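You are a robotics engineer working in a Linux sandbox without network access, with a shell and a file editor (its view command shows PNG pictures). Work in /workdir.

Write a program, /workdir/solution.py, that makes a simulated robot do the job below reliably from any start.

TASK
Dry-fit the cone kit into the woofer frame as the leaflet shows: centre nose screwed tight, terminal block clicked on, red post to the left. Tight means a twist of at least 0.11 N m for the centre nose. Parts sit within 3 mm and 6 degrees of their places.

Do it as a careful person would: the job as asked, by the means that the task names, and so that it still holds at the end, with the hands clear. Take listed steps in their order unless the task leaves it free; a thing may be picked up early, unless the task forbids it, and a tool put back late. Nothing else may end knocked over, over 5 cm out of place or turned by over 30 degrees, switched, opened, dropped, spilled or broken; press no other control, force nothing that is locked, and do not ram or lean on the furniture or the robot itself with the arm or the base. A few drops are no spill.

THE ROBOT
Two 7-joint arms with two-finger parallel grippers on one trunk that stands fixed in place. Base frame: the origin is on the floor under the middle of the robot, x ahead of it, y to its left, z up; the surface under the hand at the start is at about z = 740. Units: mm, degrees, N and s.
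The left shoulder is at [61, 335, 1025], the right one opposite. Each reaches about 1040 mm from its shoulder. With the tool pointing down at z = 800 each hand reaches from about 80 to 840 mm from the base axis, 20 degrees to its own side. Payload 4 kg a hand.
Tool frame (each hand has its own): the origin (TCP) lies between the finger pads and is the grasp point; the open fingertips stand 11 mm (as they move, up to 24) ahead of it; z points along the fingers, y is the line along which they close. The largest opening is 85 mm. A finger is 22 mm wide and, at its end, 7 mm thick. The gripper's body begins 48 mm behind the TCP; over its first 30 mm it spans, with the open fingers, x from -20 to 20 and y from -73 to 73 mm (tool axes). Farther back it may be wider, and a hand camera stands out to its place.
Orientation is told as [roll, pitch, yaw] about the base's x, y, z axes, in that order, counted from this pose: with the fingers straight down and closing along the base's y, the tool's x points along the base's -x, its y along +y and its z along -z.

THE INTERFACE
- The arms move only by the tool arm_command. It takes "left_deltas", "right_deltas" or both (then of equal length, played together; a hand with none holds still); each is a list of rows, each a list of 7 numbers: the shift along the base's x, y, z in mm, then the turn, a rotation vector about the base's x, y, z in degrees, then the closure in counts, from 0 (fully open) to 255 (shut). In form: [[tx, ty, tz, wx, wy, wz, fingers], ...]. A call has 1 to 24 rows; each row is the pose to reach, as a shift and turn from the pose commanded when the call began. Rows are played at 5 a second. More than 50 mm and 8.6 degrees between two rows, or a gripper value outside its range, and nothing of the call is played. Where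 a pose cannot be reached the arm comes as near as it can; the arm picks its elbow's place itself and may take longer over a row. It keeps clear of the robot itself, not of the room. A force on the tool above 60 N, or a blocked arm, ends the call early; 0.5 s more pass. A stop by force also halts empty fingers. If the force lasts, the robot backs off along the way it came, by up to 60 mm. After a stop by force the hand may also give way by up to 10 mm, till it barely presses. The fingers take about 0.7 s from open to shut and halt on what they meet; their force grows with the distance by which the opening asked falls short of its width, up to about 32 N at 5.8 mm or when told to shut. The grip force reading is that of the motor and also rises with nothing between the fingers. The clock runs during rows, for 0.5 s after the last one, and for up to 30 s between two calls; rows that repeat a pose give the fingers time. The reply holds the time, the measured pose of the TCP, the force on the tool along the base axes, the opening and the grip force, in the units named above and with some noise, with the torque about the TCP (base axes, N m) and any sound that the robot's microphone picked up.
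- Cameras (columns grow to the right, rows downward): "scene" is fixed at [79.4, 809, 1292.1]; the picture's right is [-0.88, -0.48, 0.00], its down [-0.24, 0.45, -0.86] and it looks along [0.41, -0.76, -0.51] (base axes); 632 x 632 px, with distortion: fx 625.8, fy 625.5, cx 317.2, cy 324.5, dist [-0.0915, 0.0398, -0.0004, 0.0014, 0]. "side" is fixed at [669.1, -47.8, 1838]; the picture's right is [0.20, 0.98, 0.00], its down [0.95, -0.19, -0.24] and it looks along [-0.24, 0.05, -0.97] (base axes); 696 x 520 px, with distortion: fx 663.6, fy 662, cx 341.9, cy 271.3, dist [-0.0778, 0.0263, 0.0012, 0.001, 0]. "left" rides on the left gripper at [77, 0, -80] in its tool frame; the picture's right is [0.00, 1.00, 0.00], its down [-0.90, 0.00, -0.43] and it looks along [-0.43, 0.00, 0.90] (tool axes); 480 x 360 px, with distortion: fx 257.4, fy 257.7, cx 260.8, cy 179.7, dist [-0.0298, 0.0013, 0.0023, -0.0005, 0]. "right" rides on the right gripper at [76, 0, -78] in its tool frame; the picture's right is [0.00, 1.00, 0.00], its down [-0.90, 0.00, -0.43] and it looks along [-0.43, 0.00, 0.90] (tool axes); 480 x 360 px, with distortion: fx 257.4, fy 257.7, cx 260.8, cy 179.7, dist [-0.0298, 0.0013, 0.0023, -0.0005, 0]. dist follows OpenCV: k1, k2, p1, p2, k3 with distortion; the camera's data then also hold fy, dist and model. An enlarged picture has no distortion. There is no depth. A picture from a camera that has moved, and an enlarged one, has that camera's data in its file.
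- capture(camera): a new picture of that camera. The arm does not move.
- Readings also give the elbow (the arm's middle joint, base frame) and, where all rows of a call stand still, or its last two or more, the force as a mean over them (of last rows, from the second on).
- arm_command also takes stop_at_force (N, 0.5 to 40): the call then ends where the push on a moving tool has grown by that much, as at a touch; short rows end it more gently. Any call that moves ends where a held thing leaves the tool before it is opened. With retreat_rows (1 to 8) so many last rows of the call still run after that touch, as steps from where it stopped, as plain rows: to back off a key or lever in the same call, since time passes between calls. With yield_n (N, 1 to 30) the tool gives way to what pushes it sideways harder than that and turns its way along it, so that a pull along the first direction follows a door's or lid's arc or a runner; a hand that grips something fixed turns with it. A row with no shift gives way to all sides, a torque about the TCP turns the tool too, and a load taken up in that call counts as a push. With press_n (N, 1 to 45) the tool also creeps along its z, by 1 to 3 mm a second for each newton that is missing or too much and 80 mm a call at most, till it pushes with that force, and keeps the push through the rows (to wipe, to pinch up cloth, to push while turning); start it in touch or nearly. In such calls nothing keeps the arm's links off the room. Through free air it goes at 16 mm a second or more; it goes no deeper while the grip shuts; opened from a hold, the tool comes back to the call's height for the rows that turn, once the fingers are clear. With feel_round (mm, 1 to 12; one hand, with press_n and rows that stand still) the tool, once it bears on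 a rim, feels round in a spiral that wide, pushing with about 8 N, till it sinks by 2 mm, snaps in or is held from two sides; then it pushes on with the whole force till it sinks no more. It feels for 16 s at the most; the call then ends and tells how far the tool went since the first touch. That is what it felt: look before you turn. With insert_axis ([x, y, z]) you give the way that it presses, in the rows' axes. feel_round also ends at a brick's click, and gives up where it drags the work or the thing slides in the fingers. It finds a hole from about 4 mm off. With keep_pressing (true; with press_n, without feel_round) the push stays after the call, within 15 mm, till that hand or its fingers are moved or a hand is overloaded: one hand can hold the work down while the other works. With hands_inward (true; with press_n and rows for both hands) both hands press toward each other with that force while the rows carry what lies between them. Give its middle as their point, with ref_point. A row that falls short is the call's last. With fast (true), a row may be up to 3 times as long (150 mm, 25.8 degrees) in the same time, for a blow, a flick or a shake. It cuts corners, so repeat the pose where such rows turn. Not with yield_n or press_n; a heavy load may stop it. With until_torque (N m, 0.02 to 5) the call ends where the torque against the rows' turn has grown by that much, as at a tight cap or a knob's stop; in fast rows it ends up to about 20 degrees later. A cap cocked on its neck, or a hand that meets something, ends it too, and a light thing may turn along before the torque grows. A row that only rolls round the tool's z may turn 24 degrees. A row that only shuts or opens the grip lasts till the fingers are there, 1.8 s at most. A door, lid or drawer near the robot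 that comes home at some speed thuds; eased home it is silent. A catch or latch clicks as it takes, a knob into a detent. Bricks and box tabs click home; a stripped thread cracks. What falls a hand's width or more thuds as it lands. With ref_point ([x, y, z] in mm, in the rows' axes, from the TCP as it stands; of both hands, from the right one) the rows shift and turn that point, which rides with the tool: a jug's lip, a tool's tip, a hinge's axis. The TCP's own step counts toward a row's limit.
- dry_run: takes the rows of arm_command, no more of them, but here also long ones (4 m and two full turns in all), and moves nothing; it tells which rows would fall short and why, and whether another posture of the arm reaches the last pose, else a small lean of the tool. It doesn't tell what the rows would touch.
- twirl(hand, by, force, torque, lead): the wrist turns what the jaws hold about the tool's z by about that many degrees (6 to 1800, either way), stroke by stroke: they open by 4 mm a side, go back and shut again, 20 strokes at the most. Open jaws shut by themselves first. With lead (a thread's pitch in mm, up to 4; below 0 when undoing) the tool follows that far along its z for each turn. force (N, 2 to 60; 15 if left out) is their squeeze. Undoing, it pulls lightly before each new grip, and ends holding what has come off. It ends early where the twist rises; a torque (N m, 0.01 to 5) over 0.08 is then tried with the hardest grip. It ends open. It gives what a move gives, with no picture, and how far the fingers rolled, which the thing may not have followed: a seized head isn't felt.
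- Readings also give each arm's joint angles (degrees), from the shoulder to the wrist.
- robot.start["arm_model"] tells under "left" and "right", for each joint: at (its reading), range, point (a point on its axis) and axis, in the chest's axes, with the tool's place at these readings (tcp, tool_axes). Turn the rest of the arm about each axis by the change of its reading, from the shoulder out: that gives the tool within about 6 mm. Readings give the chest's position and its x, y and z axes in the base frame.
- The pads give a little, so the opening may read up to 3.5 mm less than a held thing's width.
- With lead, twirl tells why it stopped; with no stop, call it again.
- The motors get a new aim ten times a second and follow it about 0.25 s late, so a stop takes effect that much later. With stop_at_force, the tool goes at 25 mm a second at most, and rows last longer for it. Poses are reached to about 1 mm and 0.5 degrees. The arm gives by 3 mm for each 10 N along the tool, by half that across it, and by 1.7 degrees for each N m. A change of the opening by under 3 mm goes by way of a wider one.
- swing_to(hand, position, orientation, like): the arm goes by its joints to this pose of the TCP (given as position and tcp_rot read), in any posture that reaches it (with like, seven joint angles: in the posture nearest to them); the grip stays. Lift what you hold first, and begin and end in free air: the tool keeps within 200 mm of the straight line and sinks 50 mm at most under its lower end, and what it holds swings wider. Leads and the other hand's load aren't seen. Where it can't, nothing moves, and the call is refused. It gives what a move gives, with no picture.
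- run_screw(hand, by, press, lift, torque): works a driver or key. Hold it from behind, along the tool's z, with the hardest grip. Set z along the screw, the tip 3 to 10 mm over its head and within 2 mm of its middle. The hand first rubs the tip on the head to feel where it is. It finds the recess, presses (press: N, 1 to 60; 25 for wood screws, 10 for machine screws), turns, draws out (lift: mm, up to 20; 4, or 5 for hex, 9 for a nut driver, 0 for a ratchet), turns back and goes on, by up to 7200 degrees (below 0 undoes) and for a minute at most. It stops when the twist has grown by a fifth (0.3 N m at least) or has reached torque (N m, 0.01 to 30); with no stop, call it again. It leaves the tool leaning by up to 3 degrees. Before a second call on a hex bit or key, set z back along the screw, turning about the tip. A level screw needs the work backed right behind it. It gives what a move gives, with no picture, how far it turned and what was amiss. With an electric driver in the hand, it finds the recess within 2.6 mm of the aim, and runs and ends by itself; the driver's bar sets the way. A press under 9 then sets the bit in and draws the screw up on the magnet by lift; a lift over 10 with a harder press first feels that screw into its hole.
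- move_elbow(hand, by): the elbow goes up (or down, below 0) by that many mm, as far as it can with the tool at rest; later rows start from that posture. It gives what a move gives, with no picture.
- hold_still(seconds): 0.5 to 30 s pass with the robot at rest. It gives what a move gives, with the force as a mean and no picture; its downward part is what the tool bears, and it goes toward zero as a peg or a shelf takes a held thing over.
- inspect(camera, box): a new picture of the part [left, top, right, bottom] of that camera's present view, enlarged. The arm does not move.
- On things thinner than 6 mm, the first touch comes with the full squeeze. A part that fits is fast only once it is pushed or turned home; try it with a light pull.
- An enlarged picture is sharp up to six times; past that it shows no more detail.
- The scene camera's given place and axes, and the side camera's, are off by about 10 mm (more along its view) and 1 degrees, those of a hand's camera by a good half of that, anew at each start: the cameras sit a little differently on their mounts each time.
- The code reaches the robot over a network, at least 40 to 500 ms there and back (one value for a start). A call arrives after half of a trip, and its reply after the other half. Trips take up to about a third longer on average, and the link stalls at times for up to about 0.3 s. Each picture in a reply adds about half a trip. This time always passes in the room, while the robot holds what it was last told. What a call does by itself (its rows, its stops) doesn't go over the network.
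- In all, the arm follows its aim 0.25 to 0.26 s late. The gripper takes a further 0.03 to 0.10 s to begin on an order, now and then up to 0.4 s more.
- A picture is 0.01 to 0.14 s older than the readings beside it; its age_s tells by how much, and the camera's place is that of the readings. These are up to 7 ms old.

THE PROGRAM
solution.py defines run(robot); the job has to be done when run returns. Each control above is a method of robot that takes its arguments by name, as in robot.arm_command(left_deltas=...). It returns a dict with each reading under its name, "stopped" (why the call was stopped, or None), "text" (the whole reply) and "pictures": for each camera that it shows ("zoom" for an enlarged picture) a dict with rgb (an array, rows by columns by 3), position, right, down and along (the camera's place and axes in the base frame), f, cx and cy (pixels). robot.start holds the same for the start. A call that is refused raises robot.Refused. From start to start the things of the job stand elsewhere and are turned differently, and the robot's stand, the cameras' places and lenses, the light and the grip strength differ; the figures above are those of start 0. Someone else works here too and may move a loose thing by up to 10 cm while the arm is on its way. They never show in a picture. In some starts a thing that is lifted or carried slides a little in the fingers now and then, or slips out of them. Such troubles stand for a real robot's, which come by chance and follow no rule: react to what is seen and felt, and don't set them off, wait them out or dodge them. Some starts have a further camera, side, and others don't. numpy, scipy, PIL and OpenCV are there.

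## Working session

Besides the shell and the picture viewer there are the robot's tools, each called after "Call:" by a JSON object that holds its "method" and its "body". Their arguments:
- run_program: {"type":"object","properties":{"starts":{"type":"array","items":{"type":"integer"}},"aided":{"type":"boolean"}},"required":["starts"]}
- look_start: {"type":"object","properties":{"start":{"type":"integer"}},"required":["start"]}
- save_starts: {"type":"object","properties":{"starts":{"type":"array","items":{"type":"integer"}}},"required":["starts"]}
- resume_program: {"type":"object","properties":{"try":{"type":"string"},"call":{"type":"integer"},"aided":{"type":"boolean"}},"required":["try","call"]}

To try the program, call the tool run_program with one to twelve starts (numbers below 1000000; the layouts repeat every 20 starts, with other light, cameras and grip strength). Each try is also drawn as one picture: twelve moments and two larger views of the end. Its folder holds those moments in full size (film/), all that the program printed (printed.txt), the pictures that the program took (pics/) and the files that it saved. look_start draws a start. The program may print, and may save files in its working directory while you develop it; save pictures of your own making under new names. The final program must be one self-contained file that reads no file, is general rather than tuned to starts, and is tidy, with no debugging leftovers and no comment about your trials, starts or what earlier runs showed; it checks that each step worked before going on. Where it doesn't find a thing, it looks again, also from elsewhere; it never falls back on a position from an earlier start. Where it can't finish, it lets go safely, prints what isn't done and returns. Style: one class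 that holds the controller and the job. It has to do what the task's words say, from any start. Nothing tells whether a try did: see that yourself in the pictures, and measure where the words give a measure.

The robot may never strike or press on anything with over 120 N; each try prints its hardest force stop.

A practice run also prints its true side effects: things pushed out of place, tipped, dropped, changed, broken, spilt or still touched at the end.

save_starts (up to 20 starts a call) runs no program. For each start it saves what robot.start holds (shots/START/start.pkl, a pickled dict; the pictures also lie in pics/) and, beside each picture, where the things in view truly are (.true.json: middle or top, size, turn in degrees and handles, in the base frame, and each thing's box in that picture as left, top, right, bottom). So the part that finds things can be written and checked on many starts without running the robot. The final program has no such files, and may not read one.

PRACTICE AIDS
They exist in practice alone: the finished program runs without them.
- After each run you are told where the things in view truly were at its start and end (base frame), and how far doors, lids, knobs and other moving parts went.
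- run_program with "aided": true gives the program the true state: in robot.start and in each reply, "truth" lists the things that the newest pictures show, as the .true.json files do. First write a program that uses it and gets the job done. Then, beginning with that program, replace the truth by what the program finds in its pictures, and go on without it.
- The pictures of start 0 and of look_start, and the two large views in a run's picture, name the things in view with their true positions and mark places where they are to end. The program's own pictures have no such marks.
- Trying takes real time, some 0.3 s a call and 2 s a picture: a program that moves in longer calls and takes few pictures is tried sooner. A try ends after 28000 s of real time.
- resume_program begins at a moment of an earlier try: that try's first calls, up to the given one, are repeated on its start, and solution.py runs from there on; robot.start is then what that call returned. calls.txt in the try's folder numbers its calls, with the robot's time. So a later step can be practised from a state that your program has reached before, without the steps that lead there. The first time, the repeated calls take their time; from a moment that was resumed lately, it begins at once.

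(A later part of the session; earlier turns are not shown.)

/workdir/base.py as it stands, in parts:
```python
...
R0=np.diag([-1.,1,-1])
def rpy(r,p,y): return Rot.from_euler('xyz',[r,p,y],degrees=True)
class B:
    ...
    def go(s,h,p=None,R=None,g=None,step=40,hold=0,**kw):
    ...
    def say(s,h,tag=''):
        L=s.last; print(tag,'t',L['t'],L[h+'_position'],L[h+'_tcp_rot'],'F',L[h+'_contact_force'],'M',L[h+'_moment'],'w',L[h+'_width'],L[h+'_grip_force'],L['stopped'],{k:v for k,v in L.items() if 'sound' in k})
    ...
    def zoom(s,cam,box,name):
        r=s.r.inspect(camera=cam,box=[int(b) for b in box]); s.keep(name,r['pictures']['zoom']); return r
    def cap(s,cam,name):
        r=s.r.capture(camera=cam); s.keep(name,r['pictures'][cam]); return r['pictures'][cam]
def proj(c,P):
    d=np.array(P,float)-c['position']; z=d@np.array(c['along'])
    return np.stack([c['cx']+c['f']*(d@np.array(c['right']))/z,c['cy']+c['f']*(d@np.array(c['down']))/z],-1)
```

Call:
{"method": "run_program", "body": {"starts": [0], "aided": true}}

```text
start 0: the program ran to its end; ended at 3 s after 8 calls; force stops 0; side effects: none; picture: runs/002_start0/film.png
truly, at the start (base frame, mm): voice coil middle [595.0, -3.0, 769.0], turned 69.0 degrees; spider ring middle [417.0, 442.0, 746.0], turned -2.0 degrees; woofer cone middle [387.0, 259.0, 755.0], turned -1.0 degrees; treble cone middle [548.0, -85.0, 750.0], turned 114.0 degrees; gasket arc middle [414.0, -143.0, 745.0], turned -142.0 degrees; gasket arc middle [470.0, -402.0, 745.0], turned 118.0 degrees; gasket arc middle [543.0, -230.0, 745.0], turned 81.0 degrees; gasket arc middle [359.0, -275.0, 745.0], turned 64.0 degrees; centre nose middle [660.0, -270.0, 760.0], turned 178.0 degrees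; terminal block middle [642.0, -324.0, 750.0], turned -57.0 degrees; woofer frame middle [466.0, 60.0, 782.0], turned -90.0 degrees; leaflet middle [799.0, 97.0, 873.0], turned -95.0 degrees
truly, at the end (base frame, mm): voice coil middle [595.0, -3.0, 769.0], turned 69.0 degrees; spider ring middle [417.0, 442.0, 746.0], turned -2.0 degrees; woofer cone middle [387.0, 259.0, 755.0], turned -1.0 degrees; treble cone middle [548.0, -85.0, 750.0], turned 114.0 degrees; gasket arc middle [414.0, -143.0, 745.0], turned -142.0 degrees; gasket arc middle [470.0, -402.0, 745.0], turned 118.0 degrees; gasket arc middle [543.0, -230.0, 745.0], turned 81.0 degrees; gasket arc middle [359.0, -275.0, 745.0], turned 64.0 degrees; centre nose middle [660.0, -270.0, 760.0], turned 178.0 degrees; terminal block middle [642.0, -324.0, 750.0], turned -57.0 degrees; woofer frame middle [466.0, 60.0, 782.0], turned -90.0 degrees; leaflet middle [799.0, 97.0, 873.0], turned -95.0 degrees
'foot_top_z': [740.0, 798.0]}, {'name': 'spider ring', 'centre': [417.0, 442.0, 746.0], 'size': [72.0, 68.0, 12.0], 'yaw': -2.0, 'tilt': 0, 'foot_top_z': [740.0, 752.0]}, {'name': 'woofer cone', 'centre': [387.0, 259.0, 755.0], 'size': [144.0, 144.0, 30.0], 'yaw': -1.0, 'tilt': 0, 'foot_top_z': [740.0, 770.0]}, {'name': 'treble cone', 'centre': [548.0, -85.0, 750.0], 'size': [52.0, 49.0, 20.0], 'yaw': 114.0, 'tilt': 0, 'foot_top_z': [740.0, 760.0]}, {'name': 'gasket arc', 'centre': [414.0, -143.0, 745.0], 'size': [102.0, 28.0, 10.0], 'yaw': -142.0, 'tilt': 0, 'foot_top_z': [740.0, 750.0]}, {'name': 'gasket arc', 'centre': [470.0, -402.0, 745.0], 'size': [102.0, 28.0, 10.0], 'yaw': 118.0, 'tilt': 0, 'foot_top_z': [740.0, 750.0]}, {'name': 'gasket arc', 'centre': [543.0, -230.0, 745.0], 'size': [102.0,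 28.0, 10.0], 'yaw': 81.0, 'tilt': 0, 'foot_top_z': [740.0, 750.0]}, {'name': 'gasket arc', 'centre': [359.0, -275.0, 745.0], 'size': [102.0, 28.0, 10.0], 'yaw': 64.0, 'tilt': 0, 'foot_top_z': [740.0, 750.0]}, {'name': 'centre nose', 'centre': [660.0, -270.0, 760.0], 'size': [23.0, 23.0, 41.0], 'yaw': 178.0, 'tilt': 0, 'foot_top_z': [740.0, 781.0]}, {'name': 'terminal block', 'centre': [642.0, -324.0, 750.0], 'size': [32.0, 16.0, 21.0], 'yaw': -57.0, 'tilt': 0, 'foot_top_z': [740.0, 761.0]}, {'name': 'woofer frame', 'centre': [466.0, 60.0, 782.0], 'size': [158.0, 185.0, 84.0], 'yaw': -90.0, 'tilt': 0, 'foot_top_z': [740.0, 824.0]}, {'name': 'leaflet', 'centre': [799.0, 97.0, 873.0], 'size': [420.0, 193.0, 265.0], 'yaw': -95.0, 'tilt': 0, 'foot_top_z': [740.0, 1005.0]}], 'pictures': []}
{'position': array([ 370.9,  110.5, 1046.4]), 'right': array([-8.0e-04,  1.0e+00,  2.2e-03]), 'down': array([ 0.4491, -0.0016,  0.8935]), 'along': array([ 0.8935,  0.0017, -0.4491]), 'f': 257.4, 'cx': 260.8, 'cy': 179.7, 'fy': 257.7, 'dist': array([-0.0298,  0.0013,  0.0023, -0.0005,  0.    ]), 'model': 'radial', 'age_s': 0.041}
2.76 times; it has an f, cx and cy of its own
{'position': array([ 370.9,  110.5, 1046.3]), 'right': array([-8.0e-04,  1.0e+00,  2.1e-03]), 'down': array([ 0.4493, -0.0015,  0.8935]), 'along': array([ 0.8935,  0.0017, -0.4493]), 'f': 710.9, 'cx': 31.5, 'cy': 196.1, 'age_s': 0.053, 'rgb': (358, 480, 3)}
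{'position': array([  79.4,  809. , 1292.1]), 'right': array([-0.8788, -0.4773,  0.    ]), 'down': array([-0.2442,  0.4497, -0.8592]), 'along': array([ 0.4101, -0.755 , -0.5117]), 'f': 3037.0, 'cx': 229.4, 'cy': 313.4, 'age_s': 0.042, 'rgb': (632, 632, 3)}
```

```bash
cd /workdir; ls runs/* runs/002_start0/pics; head -c 1800 runs/002_start0/printed.txt; cd runs/002_start0; python3 -c "
import cv2,numpy as np
I=[cv2.imread(f'lz{i}.png') for i in range(4)]
I=[cv2.resize(i,(720,540),interpolation=cv2.INTER_CUBIC) for i in I]
cv2.imwrite('/workdir/pics/leaf.png',np.vstack([np.hstack(I[:2]),np.hstack(I[2:])]))"
```

```text
runs/002_start0:
calls.txt
film
film.png
lf.pkl
lf.png
lz0.pkl
lz0.png
lz1.pkl
lz1.png
lz2.pkl
lz2.png
lz3.pkl
lz3.png
pics
printed.txt
solution.py
sz.pkl
sz.png
sz2.pkl
sz2.png

runs/002_start0/pics:
000_left.json
000_left.png
000_right.json
000_right.png
000_scene.json
000_scene.png
000_side.json
000_side.png
002_left.json
002_left.png
003_zoom.json
003_zoom.png
004_zoom.json
004_zoom.png
005_zoom.json
005_zoom.png
006_zoom.json
006_zoom.png
007_zoom.json
007_zoom.png
008_zoom.json
008_zoom.png
t: 2.1
left_position: [479.8, 109.2, 1030.4]
left_tcp_rot: [0.1, -37.9, -0.1]
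left_contact_force: [0.5, 0.3, 0.7]
left_mean force: [0.25, -0.14, -0.45]
left_moment: [0.0, -0.01, -0.06]
left_width: 85.0
left_grip_force: 0.1
left_joint angles: [21.5, 8.6, -25.1, 114.3, 49.7, 40.4, 100.5]
left_elbow: [119.0, 311.1, 1442.3]
right_position: [403.5, -220.7, 1096.1]
right_tcp_rot: [0.0, -0.1, 0.1]
right_contact_force: [-0.7, -0.6, -0.1]
right_mean force: [-0.1, -0.43, 0.32]
right_moment: [0.01, -0.03, 0.02]
right_width: 85.3
right_grip_force: 0.1
right_joint angles: [-37.4, 19.3, -75.1, 88.7, 18.7, 86.2, 142.0]
right_elbow: [158.7, -415.9, 1424.1]
left joints allow a turn about the tool's z of: [80.0, -280.0]
chest position: [-0.0, 0.1, 1024.9]
chest axes: [[1.0, 0.0, 0.0], [0.0, 1.0, 0.0], [0.0, 0.0, 1.0]]
{'stopped': None, 't': 2.1, 'left_position': [479.8, 109.2, 1030.4], 'left_tcp_rot': [0.1, -37.9, -0.1], 'left_contact_force': [0.5, 0.3, 0.7], 'left_mean force': [0.25, -0.14, -0.45], 'left_moment': [0.0, -0.01, -0.06], 'left_width': 85.0, 'left_grip_force': 0.1, 'left_joint angles': [21.5, 8.6, -25.1, 114.3, 49.7, 40.4, 100.5], 'left_elbow': [119.0, 311.1, 1442.3], 'right_position': [403.5, -220.7, 1096.1], 'right_tcp_rot': [0.0, -0.1, 0.1], 'right_contact_force': [-0.7, -0.6, -0.1], 'right_mean force': [-0.1, -0.43, 0.32], 'right_moment': [0.01, -0.03, 0.02], 'right_width': 85.3, 'right_grip_force': 0.1, 'right_joint angles': [-37.4, 19.3, -75.1, 88.7, 18.7, 86.2, 142.0], 'right_elbow': [158.7, -415.9, 1424.1], "left joints allow a turn about the tool's z of": [80.0, -280.0], 'chest position': [-0.0, 0.1, 1024.9], 'chest axes': [[1.0, 0.0, 0.0], [0.0, 1.0, 0.0], [0.0, 0.0, 1.0]], 'truth': [{'name': 'voice coil', 'centre': [595.0, -3.0, 769.0], 'size': [27.0, 25.0, 58.0],
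```

View /workdir/pics/leaf.png

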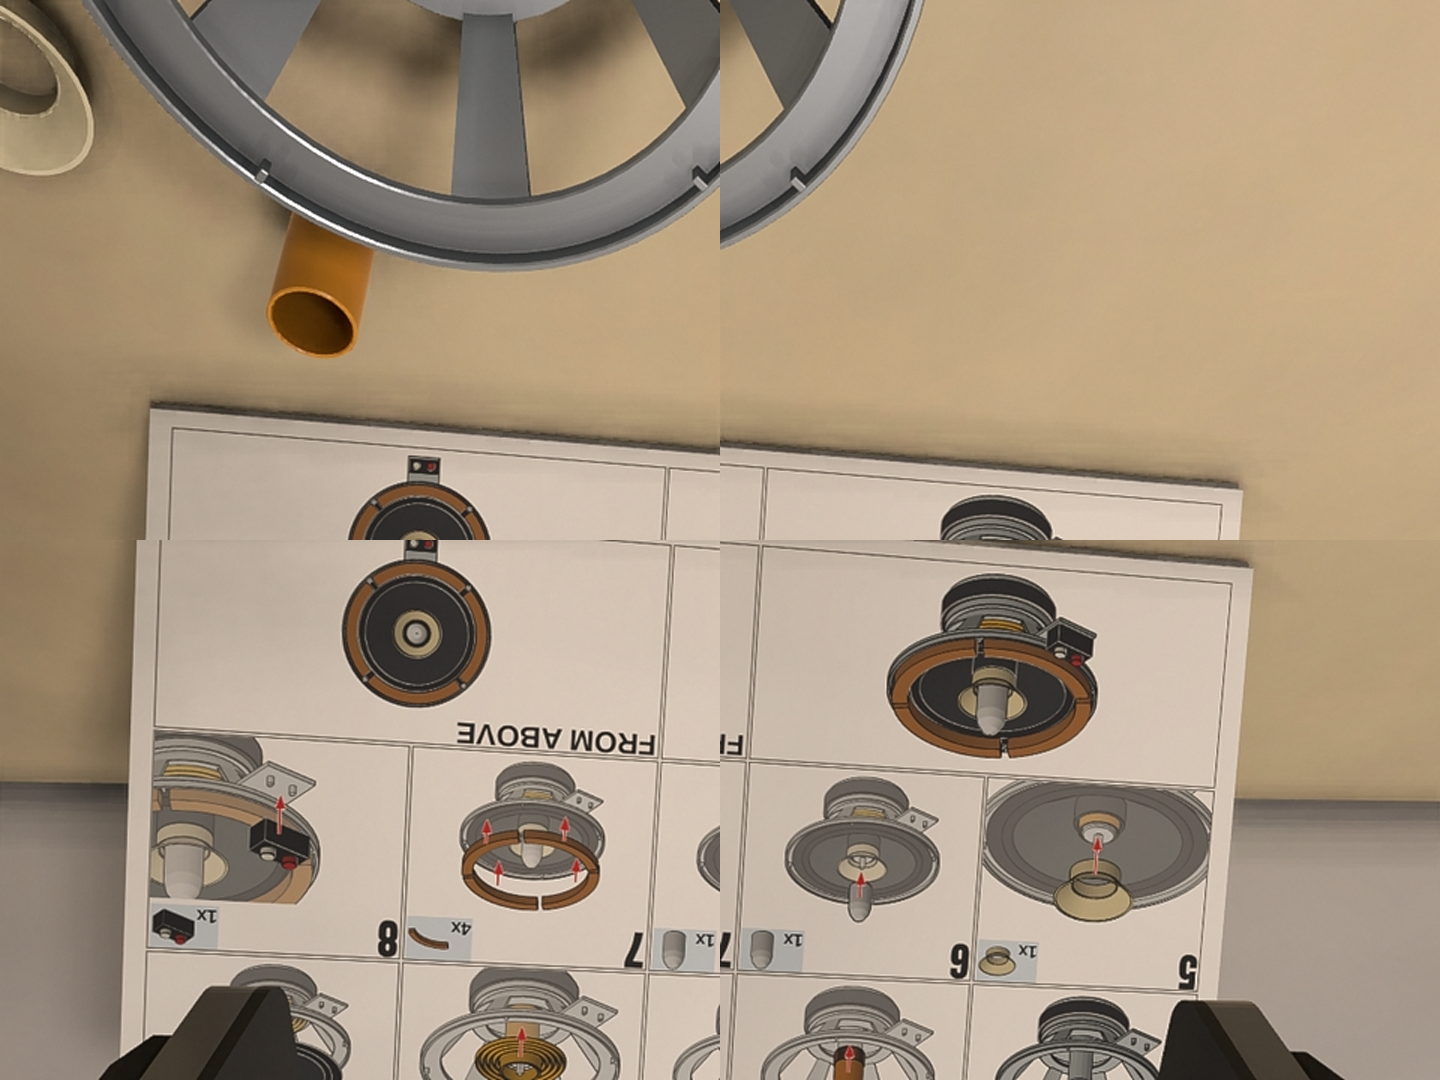

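View /workdir/runs/002_start0/sz.png

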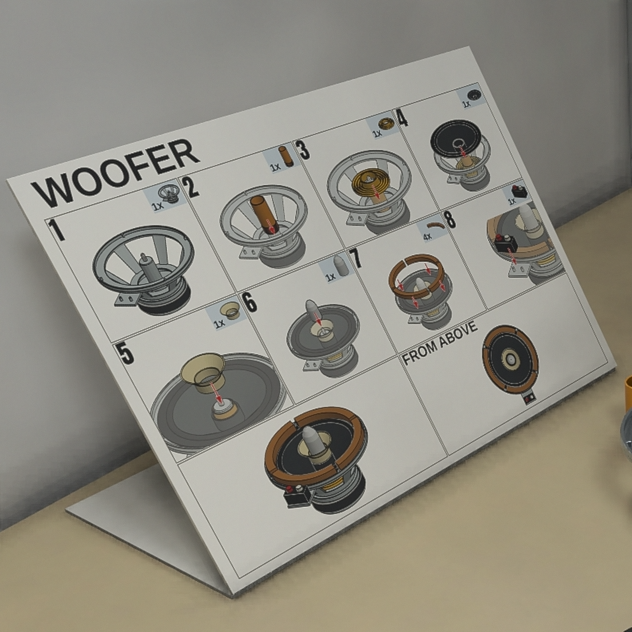

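View /workdir/runs/002_start0/sz2.png

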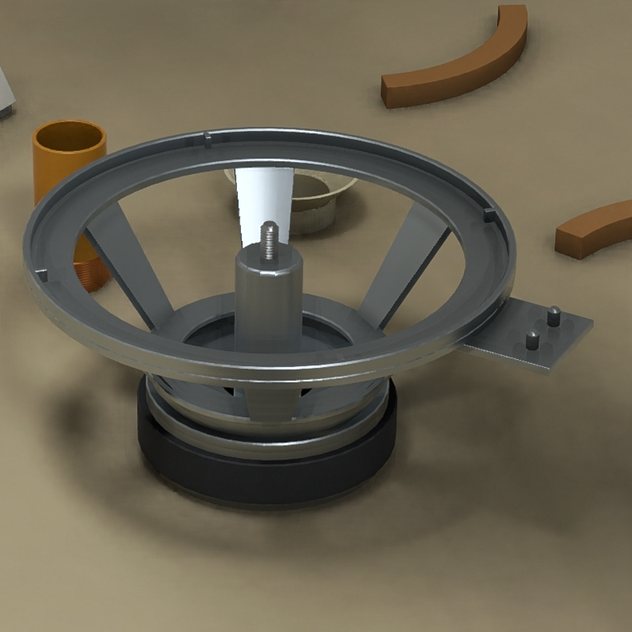

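```bash
cd /workdir; cat base.py > solution.py; cat >> solution.py <<'E'
def run(robot):
    b=B(robot)
    T={}
    for t in robot.start['truth']: T.setdefault(t['name'],t)
    def look(h,P,pitch,yaw,dist,rad,name):
        R=rpy(0,pitch,yaw); M=R.as_matrix()@R0
        cam=np.array(P)-dist*(M@np.array([-.43,0,.9])) + M@np.array([-.9,0,-.43])*dist*0.15
        p=cam-M@np.array([77,0,-80])
        b.go(h,p,R,hold=2)
        c=b.cap(h,name+'_full'); u=proj(c,P); r=rad/dist*c['f']
        box=[max(0,u[0]-r*4/3),max(0,u[1]-r),min(480,u[0]+r*4/3),min(360,u[1]+r)]
        b.zoom(h,box,name); b.say(h,name)
    look('left',[790,170,930],-38,0,300,70,'l12')
    look('left',[790,30,930],-38,0,300,70,'l34')
    look('left',[480,60,810],25,0,260,100,'frame_top')
    look('left',[480,60,810],-20,0,260,70,'frame_obl')
    look('left',[385,60,815],-10,0,220,30,'tab')
    look('left',[480,60,810],-20,0,200,30,'pole')
    look('left',T['woofer cone']['centre'],25,0,240,80,'cone_top')
    look('left',T['woofer cone']['centre'],-20,0,220,60,'cone_obl')
    look('left',T['spider ring']['centre'],25,0,220,42,'spider_top')
    look('left',T['spider ring']['centre'],-30,0,220,35,'spider_obl')
    b.go('left',[400,400,1000],rpy(0,0,0))
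    look('right',T['voice coil']['centre'],-25,60,260,40,'coil_obl')
    look('right',T['treble cone']['centre'],-30,60,240,30,'treble_obl')
    look('right',T['treble cone']['centre'],25,0,220,35,'treble_top')
    look('right',T['centre nose']['centre'],-30,0,220,30,'nose_obl')
    look('right',T['terminal block']['centre'],-30,0,220,26,'block_obl')
    look('right',T['terminal block']['centre'],25,0,220,26,'block_top')
    look('right',[543,-230,745],25,0,220,45,'arc_top')
    look('right',[543,-230,745],-30,0,220,45,'arc_obl')
E
```

```text
(no output)
```

Call:
{"method": "run_program", "body": {"starts": [0], "aided": true}}

```text
start 0: the program ran to its end; ended at 49 s after 55 calls; force stops 0; side effects: none; picture: runs/003_start0/film.png
truly, at the start (base frame, mm): voice coil middle [595.0, -3.0, 769.0], turned 69.0 degrees; spider ring middle [417.0, 442.0, 746.0], turned -2.0 degrees; woofer cone middle [387.0, 259.0, 755.0], turned -1.0 degrees; treble cone middle [548.0, -85.0, 750.0], turned 114.0 degrees; gasket arc middle [414.0, -143.0, 745.0], turned -142.0 degrees; gasket arc middle [470.0, -402.0, 745.0], turned 118.0 degrees; gasket arc middle [543.0, -230.0, 745.0], turned 81.0 degrees; gasket arc middle [359.0, -275.0, 745.0], turned 64.0 degrees; centre nose middle [660.0, -270.0, 760.0], turned 178.0 degrees; terminal block middle [642.0, -324.0, 750.0], turned -57.0 degrees; woofer frame middle [466.0, 60.0, 782.0], turned -90.0 degrees; leaflet middle [799.0, 97.0, 873.0], turned -95.0 degrees
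truly, at the end (base frame, mm): voice coil middle [595.0, -3.0, 769.0], turned 69.0 degrees; spider ring middle [417.0, 442.0, 746.0], turned -2.0 degrees; woofer cone middle [387.0, 259.0, 755.0], turned -1.0 degrees; treble cone middle [548.0, -85.0, 750.0], turned 114.0 degrees; gasket arc middle [414.0, -143.0, 745.0], turned -142.0 degrees; gasket arc middle [470.0, -402.0, 745.0], turned 118.0 degrees; gasket arc middle [543.0, -230.0, 745.0], turned 81.0 degrees; gasket arc middle [359.0, -275.0, 745.0], turned 64.0 degrees; centre nose middle [660.0, -270.0, 760.0], turned 178.0 degrees; terminal block middle [642.0, -324.0, 750.0], turned -57.0 degrees; woofer frame middle [466.0, 60.0, 782.0], turned -90.0 degrees; bezel ring middle [360.0, 620.0, 755.0], turned -90.0 degrees; round grille middle [460.0, 620.0, 744.0], turned -90.0 degrees; torn driver middle [560.0, 620.0, 754.0], turned -90.0 degrees
l12 t 2.2 [650.7, 169.6, 1090.6] [0.0, -37.8, 0.0] F [0.5, 0.3, 0.7] M [0.0, -0.01, -0.06] w 85.0 0.1 None {}
l34 t 4.2 [653.8, 32.1, 1090.9] [0.0, -37.8, 0.0] F [0.3, -0.1, -0.2] M [0.04, 0.02, 0.01] w 85.0 0.1 None {}
frame_top t 7.0 [550.6, 59.4, 965.6] [0.0, 24.7, -0.1] F [-0.9, 0.6, -0.5] M [0.02, -0.02, -0.01] w 85.0 0.0 None {}
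frame_obl t 9.7 [420.7, 61.8, 972.1] [-0.1, -20.1, 0.0] F [0.5, 0.6, 0.3] M [0.02, -0.03, -0.01] w 85.0 0.0 None {}
tab t 11.3 [375.0, 60.4, 949.0] [-0.2, -9.9, 0.0] F [-0.2, -0.2, 0.2] M [0.01, 0.02, -0.03] w 85.0 0.0 None {}
pole t 13.1 [455.8, 59.4, 920.4] [0.0, -20.0, 0.0] F [-0.3, -0.5, 0.2] M [0.05, 0.02, -0.01] w 85.0 0.1 None {}
cone_top t 15.5 [452.8, 255.2, 887.0] [-0.1, 24.9, 0.2] F [-0.2, 0.2, -0.5] M [0.02, 0.0, 0.01] w 85.0 0.1 None {}
cone_obl t 18.1 [352.0, 259.8, 885.1] [-0.1, -20.0, 0.2] F [-1.0, -0.7, -0.1] M [-0.04, 0.01, 0.02] w 85.0 0.0 None {}
spider_top t 21.0 [485.3, 442.8, 861.6] [-0.3, 25.0, 0.2] F [0.1, 0.4, -0.9] M [0.0, 0.01, 0.03] w 85.0 0.0 None {}
spider_obl t 24.0 [369.9, 441.0, 867.0] [0.0, -26.6, 0.2] F [-0.6, -0.2, -0.3] M [0.01, -0.01, -0.02] w 85.0 0.1 None {}
coil_obl t 29.9 [560.5, -65.2, 922.0] [0.2, -25.2, 60.0] F [-0.4, -0.2, 0.0] M [-0.02, 0.01, 0.01] w 85.3 0.0 None {}
treble_obl t 31.2 [538.2, -93.4, 904.1] [-0.2, -26.9, 60.5] F [0.1, -0.8, 0.3] M [-0.01, 0.02, 0.0] w 85.3 0.0 stopped in row 3 (right hand): the arm was blocked (upper arm on something outside); the commanded pose is now the measured one {}
treble_top t 34.6 [614.2, -85.8, 865.9] [0.9, 24.1, 1.1] F [-0.3, 0.0, 0.1] M [-0.05, 0.01, 0.01] w 85.3 0.0 None {}
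nose_obl t 38.0 [602.9, -270.6, 882.4] [-0.2, -31.1, 1.3] F [-0.8, 0.6, 0.0] M [-0.02, 0.01, -0.01] w 85.3 0.1 None {}
block_obl t 39.6 [584.7, -326.0, 868.3] [-0.2, -31.1, 1.3] F [-0.1, -0.5, 0.3] M [0.01, -0.01, 0.03] w 85.3 0.2 None {}
block_top t 43.2 [690.3, -325.0, 864.7] [0.8, 16.4, 1.0] F [-0.3, -0.7, -0.4] M [0.01, -0.01, 0.0] w 85.3 0.1 None {}
arc_top t 45.4 [592.0, -230.3, 861.2] [0.7, 16.3, 1.0] F [-0.9, 1.4, 0.3] M [-0.03, -0.05, 0.01] w 85.3 0.2 None {}
arc_obl t 49.0 [469.3, -230.0, 866.0] [-0.4, -38.8, 1.3] F [-0.1, -0.4, 0.7] M [0.03, 0.03, 0.01] w 85.3 0.1 None {}
```

```bash
cd /workdir; cat > mont.py <<'E'
import sys,cv2,numpy as np
# mont.py out cols w files...
out,cols,w=sys.argv[1],int(sys.argv[2]),int(sys.argv[3]); h=w*3//4
T=[]
for f in sys.argv[4:]:
    i=cv2.imread(f); t=np.zeros((h,w,3),np.uint8)
    if i is not None:
        k=min(w/i.shape[1],h/i.shape[0]); i=cv2.resize(i,(int(i.shape[1]*k),int(i.shape[0]*k)),interpolation=cv2.INTER_CUBIC if k>1 else cv2.INTER_AREA); t[:i.shape[0],:i.shape[1]]=i
    cv2.putText(t,'/'.join(f.split('/')[-2:])[-34:-4],(3,13),0,.45,(0,255,0),1); T.append(t)
while len(T)%cols: T.append(np.zeros((h,w,3),np.uint8))
cv2.imwrite(out,np.vstack([np.hstack(T[i:i+cols]) for i in range(0,len(T),cols)]))
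E
cd runs/003_start0; cut -c1-200 calls.txt | sed -n '28,40p'; python3 ../../mont.py ../../pics/m1.png 3 560 l12.png l34.png frame_top.png frame_obl.png tab.png pole.png cone_top.png cone_obl.png spider_top.png;  python3 ../../mont.py ../../pics/m2.png 3 560 spider_obl.png coil_obl.png treble_obl.png treble_top.png nose_obl.png block_obl.png block_top.png arc_top.png arc_obl.png
```

```text
28 24.0 s arm_command
29 24.1 s capture
30 24.2 s inspect
31 27.2 s arm_command
32 29.9 s arm_command
33 30.0 s capture
34 30.1 s inspect
35 31.2 s arm_command
36 31.3 s capture
37 31.4 s inspect
38 34.6 s arm_command
39 34.7 s capture
40 34.8 s inspect
```

View /workdir/pics/m1.png

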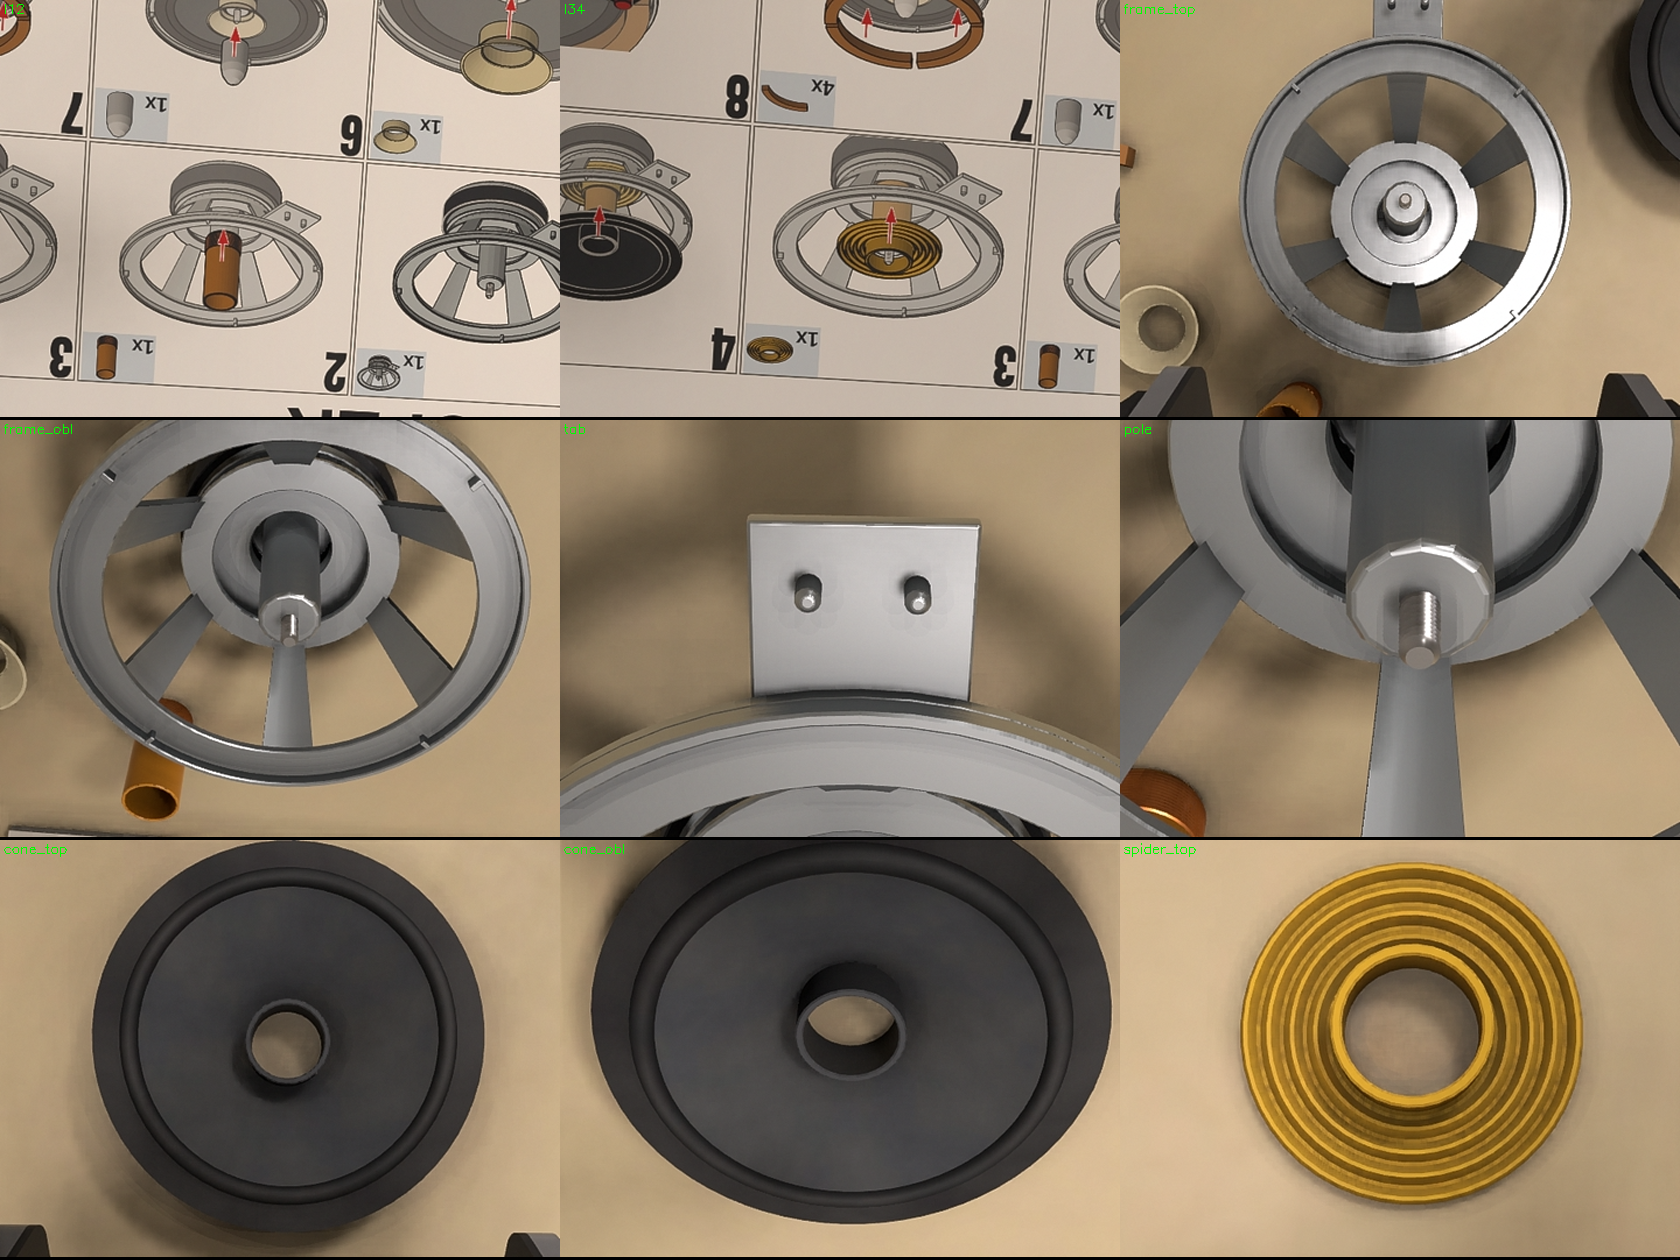

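View /workdir/pics/m2.png

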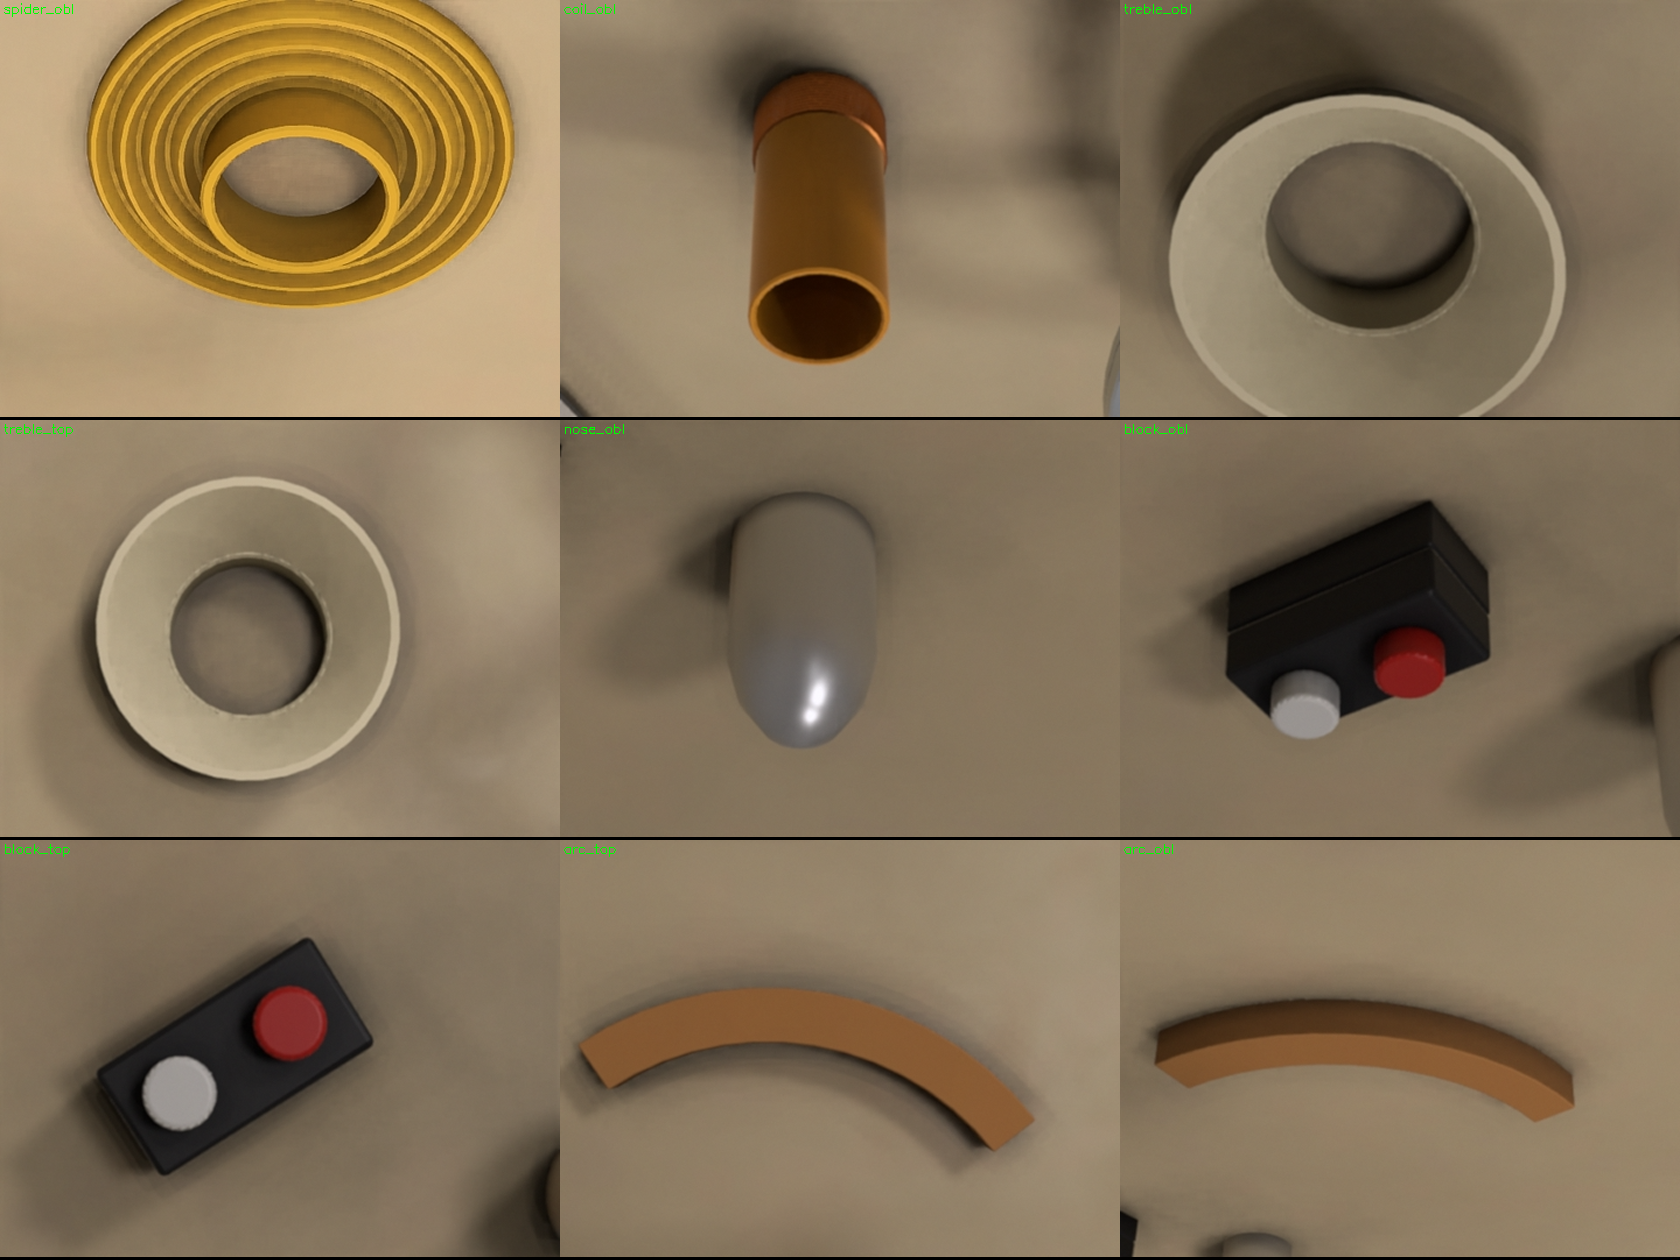

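View /workdir/runs/003_start0/film.png

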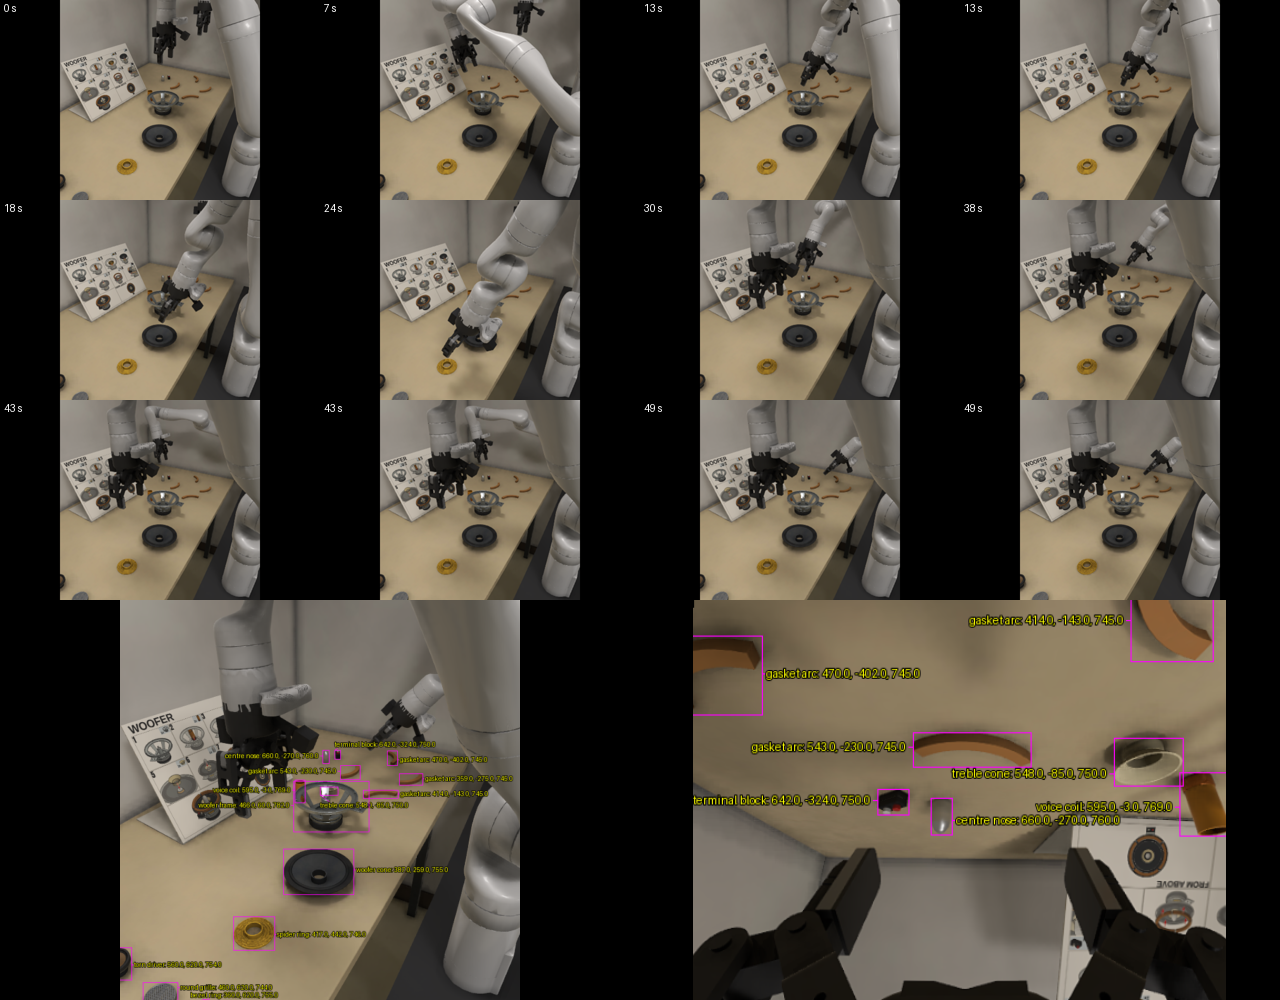

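```bash
cd /workdir; cat > base.py <<'E'
import numpy as np, cv2, pickle
from scipy.spatial.transform import Rotation as Rot
R0=np.diag([-1.,1,-1])
def rpy(r,p,y): return Rot.from_euler('xyz',[r,p,y],degrees=True)
class B:
    def __init__(s,robot):
        s.r=robot; s.last=robot.start; s.grip={'left':0,'right':0}; s.n=0
        s.yaw={h:s.last[h+'_tcp_rot'][2] for h in s.grip}
    def pose(s,h): return np.array(s.last[h+'_position'],float), rpy(*s.last[h+'_tcp_rot'])
    def raw(s,h,rows,**kw):
        rows=[[float(x) for x in r] for r in rows]
        s.last=s.r.arm_command(**{h+'_deltas':rows},**kw)
        y=s.last[h+'_tcp_rot'][2]; s.yaw[h]=y+360*round((s.yaw[h]-y)/360)
        return s.last
    def go(s,h,p=None,yaw=None,pitch=0,g=None,step=40,hold=0,roll=0,**kw):
        if g is not None: s.grip[h]=g
        while True:
            p0,Rr=s.pose(h); r0,pi0,_=s.last[h+'_tcp_rot']; y0=s.yaw[h]
            p=p0 if p is None else np.array(p,float); yaw=y0 if yaw is None else yaw
            da=np.array([roll-r0,pitch-pi0,yaw-y0]); d=p-p0
            n=int(max(1,np.ceil(np.linalg.norm(d)/step),np.ceil(np.linalg.norm(da)/8)))
            m=min(n,21); rows=[]
            for i in range(1,m+1):
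                w=(rpy(*(np.array([r0,pi0,y0])+da*i/n))*Rr.inv()).as_rotvec(degrees=True)
                rows.append([*(d*i/n),*w,s.grip[h]])
            s.yaw[h]=y0+da[2]*m/n
            s.raw(h,rows+[rows[-1]]*(hold if m==n else 0),**kw)
            if m==n or s.last['stopped']: return s.last
    def exact(s,h,p,yaw,pitch=0):
        s.go(h,p,yaw,pitch,step=25,hold=1)
        for i in range(3):
            if np.linalg.norm(s.pose(h)[0]-p)<0.25: break
            s.go(h,p,yaw,pitch,hold=1)
    def fingers(s,h,g,n=1):
        s.grip[h]=g; return s.raw(h,[[0,0,0,0,0,0,g]]*n)
    def rel(s,h,d,step=25,hold=0,**kw):
        d=np.array(d,float); n=int(max(1,np.ceil(np.linalg.norm(d)/step)))
        rows=[[*(d*(i+1)/n),0,0,0,s.grip[h]] for i in range(n)]
        return s.raw(h,rows+[rows[-1]]*hold,**kw)
    def say(s,h,tag=''):
        L=s.last
        known=('stopped','t','text','pictures','truth','chest position','chest axes')
        ex={k:v for k,v in L.items() if k not in known and not k.startswith('left') and not k.startswith('right')}
        print(tag,'t',L['t'],L[h+'_position'],L[h+'_tcp_rot'],'F',L.get(h+'_mean force',L[h+'_contact_force']),'M',L[h+'_moment'],'w',L[h+'_width'],L[h+'_grip_force'],'el',L[h+'_elbow'],'q7',L[h+'_joint angles'][6],L['stopped'] or '',ex or '')
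    def keep(s,name,pic):
        pickle.dump(pic,open(name+'.pkl','wb')); cv2.imwrite(name+'.png',pic['rgb'][...,::-1])
    def zoom(s,cam,box,name):
        r=s.r.inspect(camera=cam,box=[int(b) for b in box]); s.keep(name,r['pictures']['zoom']); return r
    def cap(s,cam,name):
        r=s.r.capture(camera=cam); s.keep(name,r['pictures'][cam]); s.capr=r; return r['pictures'][cam]
def proj(c,P):
    d=np.array(P,float)-c['position']; z=d@np.array(c['along'])
    return np.stack([c['cx']+c['f']*(d@np.array(c['right']))/z,c['cy']+c['f']*(d@np.array(c['down']))/z],-1)
E
cat base.py > solution.py; cat >> solution.py <<'E'
def run(robot):
    b=B(robot)
    F=np.array([480,60,808.])
    def view(h,yaw,pitch,name,H=220):
        M=rpy(0,pitch,yaw).as_matrix()@R0
        a=np.radians(12); d=M@np.array([-np.sin(a),0,np.cos(a)])
        p=F-d*H-M@np.array([77,0,-80])
        b.go(h,p,yaw,pitch,hold=2); b.say(h,name)
        b.zoom(h,[125,0,405,250],name)
    b.cap('left','x'); print([k for k in b.capr])
    for i,(y,p) in enumerate([(0,0),(60,25),(120,0),(180,0),(180,20),(90,-15),(30,10)]): view('left',y,p,f'L{i}')
    b.go('left',[300,400,900],90); b.say('left','free')
    print(robot.dry_run(left_deltas=[[0,0,-100,0,0,0,0],[600,0,-100,0,0,0,0]]))
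    for g in (0,100,150,200,230,255):
        b.go('left',[300,400,775],90,g=g,hold=3); 
        b.rel('left',[0,0,-30],step=2,stop_at_force=3); b.say('left',f'touch g{g}')
        r=robot.hold_still(seconds=0.5); b.last=r; b.say('left','  still')
        b.rel('left',[0,0,15])
    b.go('left',[300,400,850],90,g=0)
    for d in ([.3,0,0],[.3,0,0],[-.3,0,0],[0,.3,0],[0,-.3,0],[1,0,0],[-1,0,0]):
        b.rel('left',d); b.say('left',str(d))
    for i,(y,p) in enumerate([(0,0),(-60,25),(-120,0),(-180,0),(-180,20),(-90,-15),(-30,10)]): view('right',y,p,f'R{i}')
    for p in ([300,-100,850],[300,-400,850],[600,-400,850],[750,-300,850]):
        b.go('right',p,-90); b.say('right',str(p))
    b.go('right',[500,-350,1000],-90); b.cap('right','wall1')
    b.go('right',[500,-350,1000],-90,pitch=-30); b.cap('right','wall2')
E
```

```text
(no output)
```

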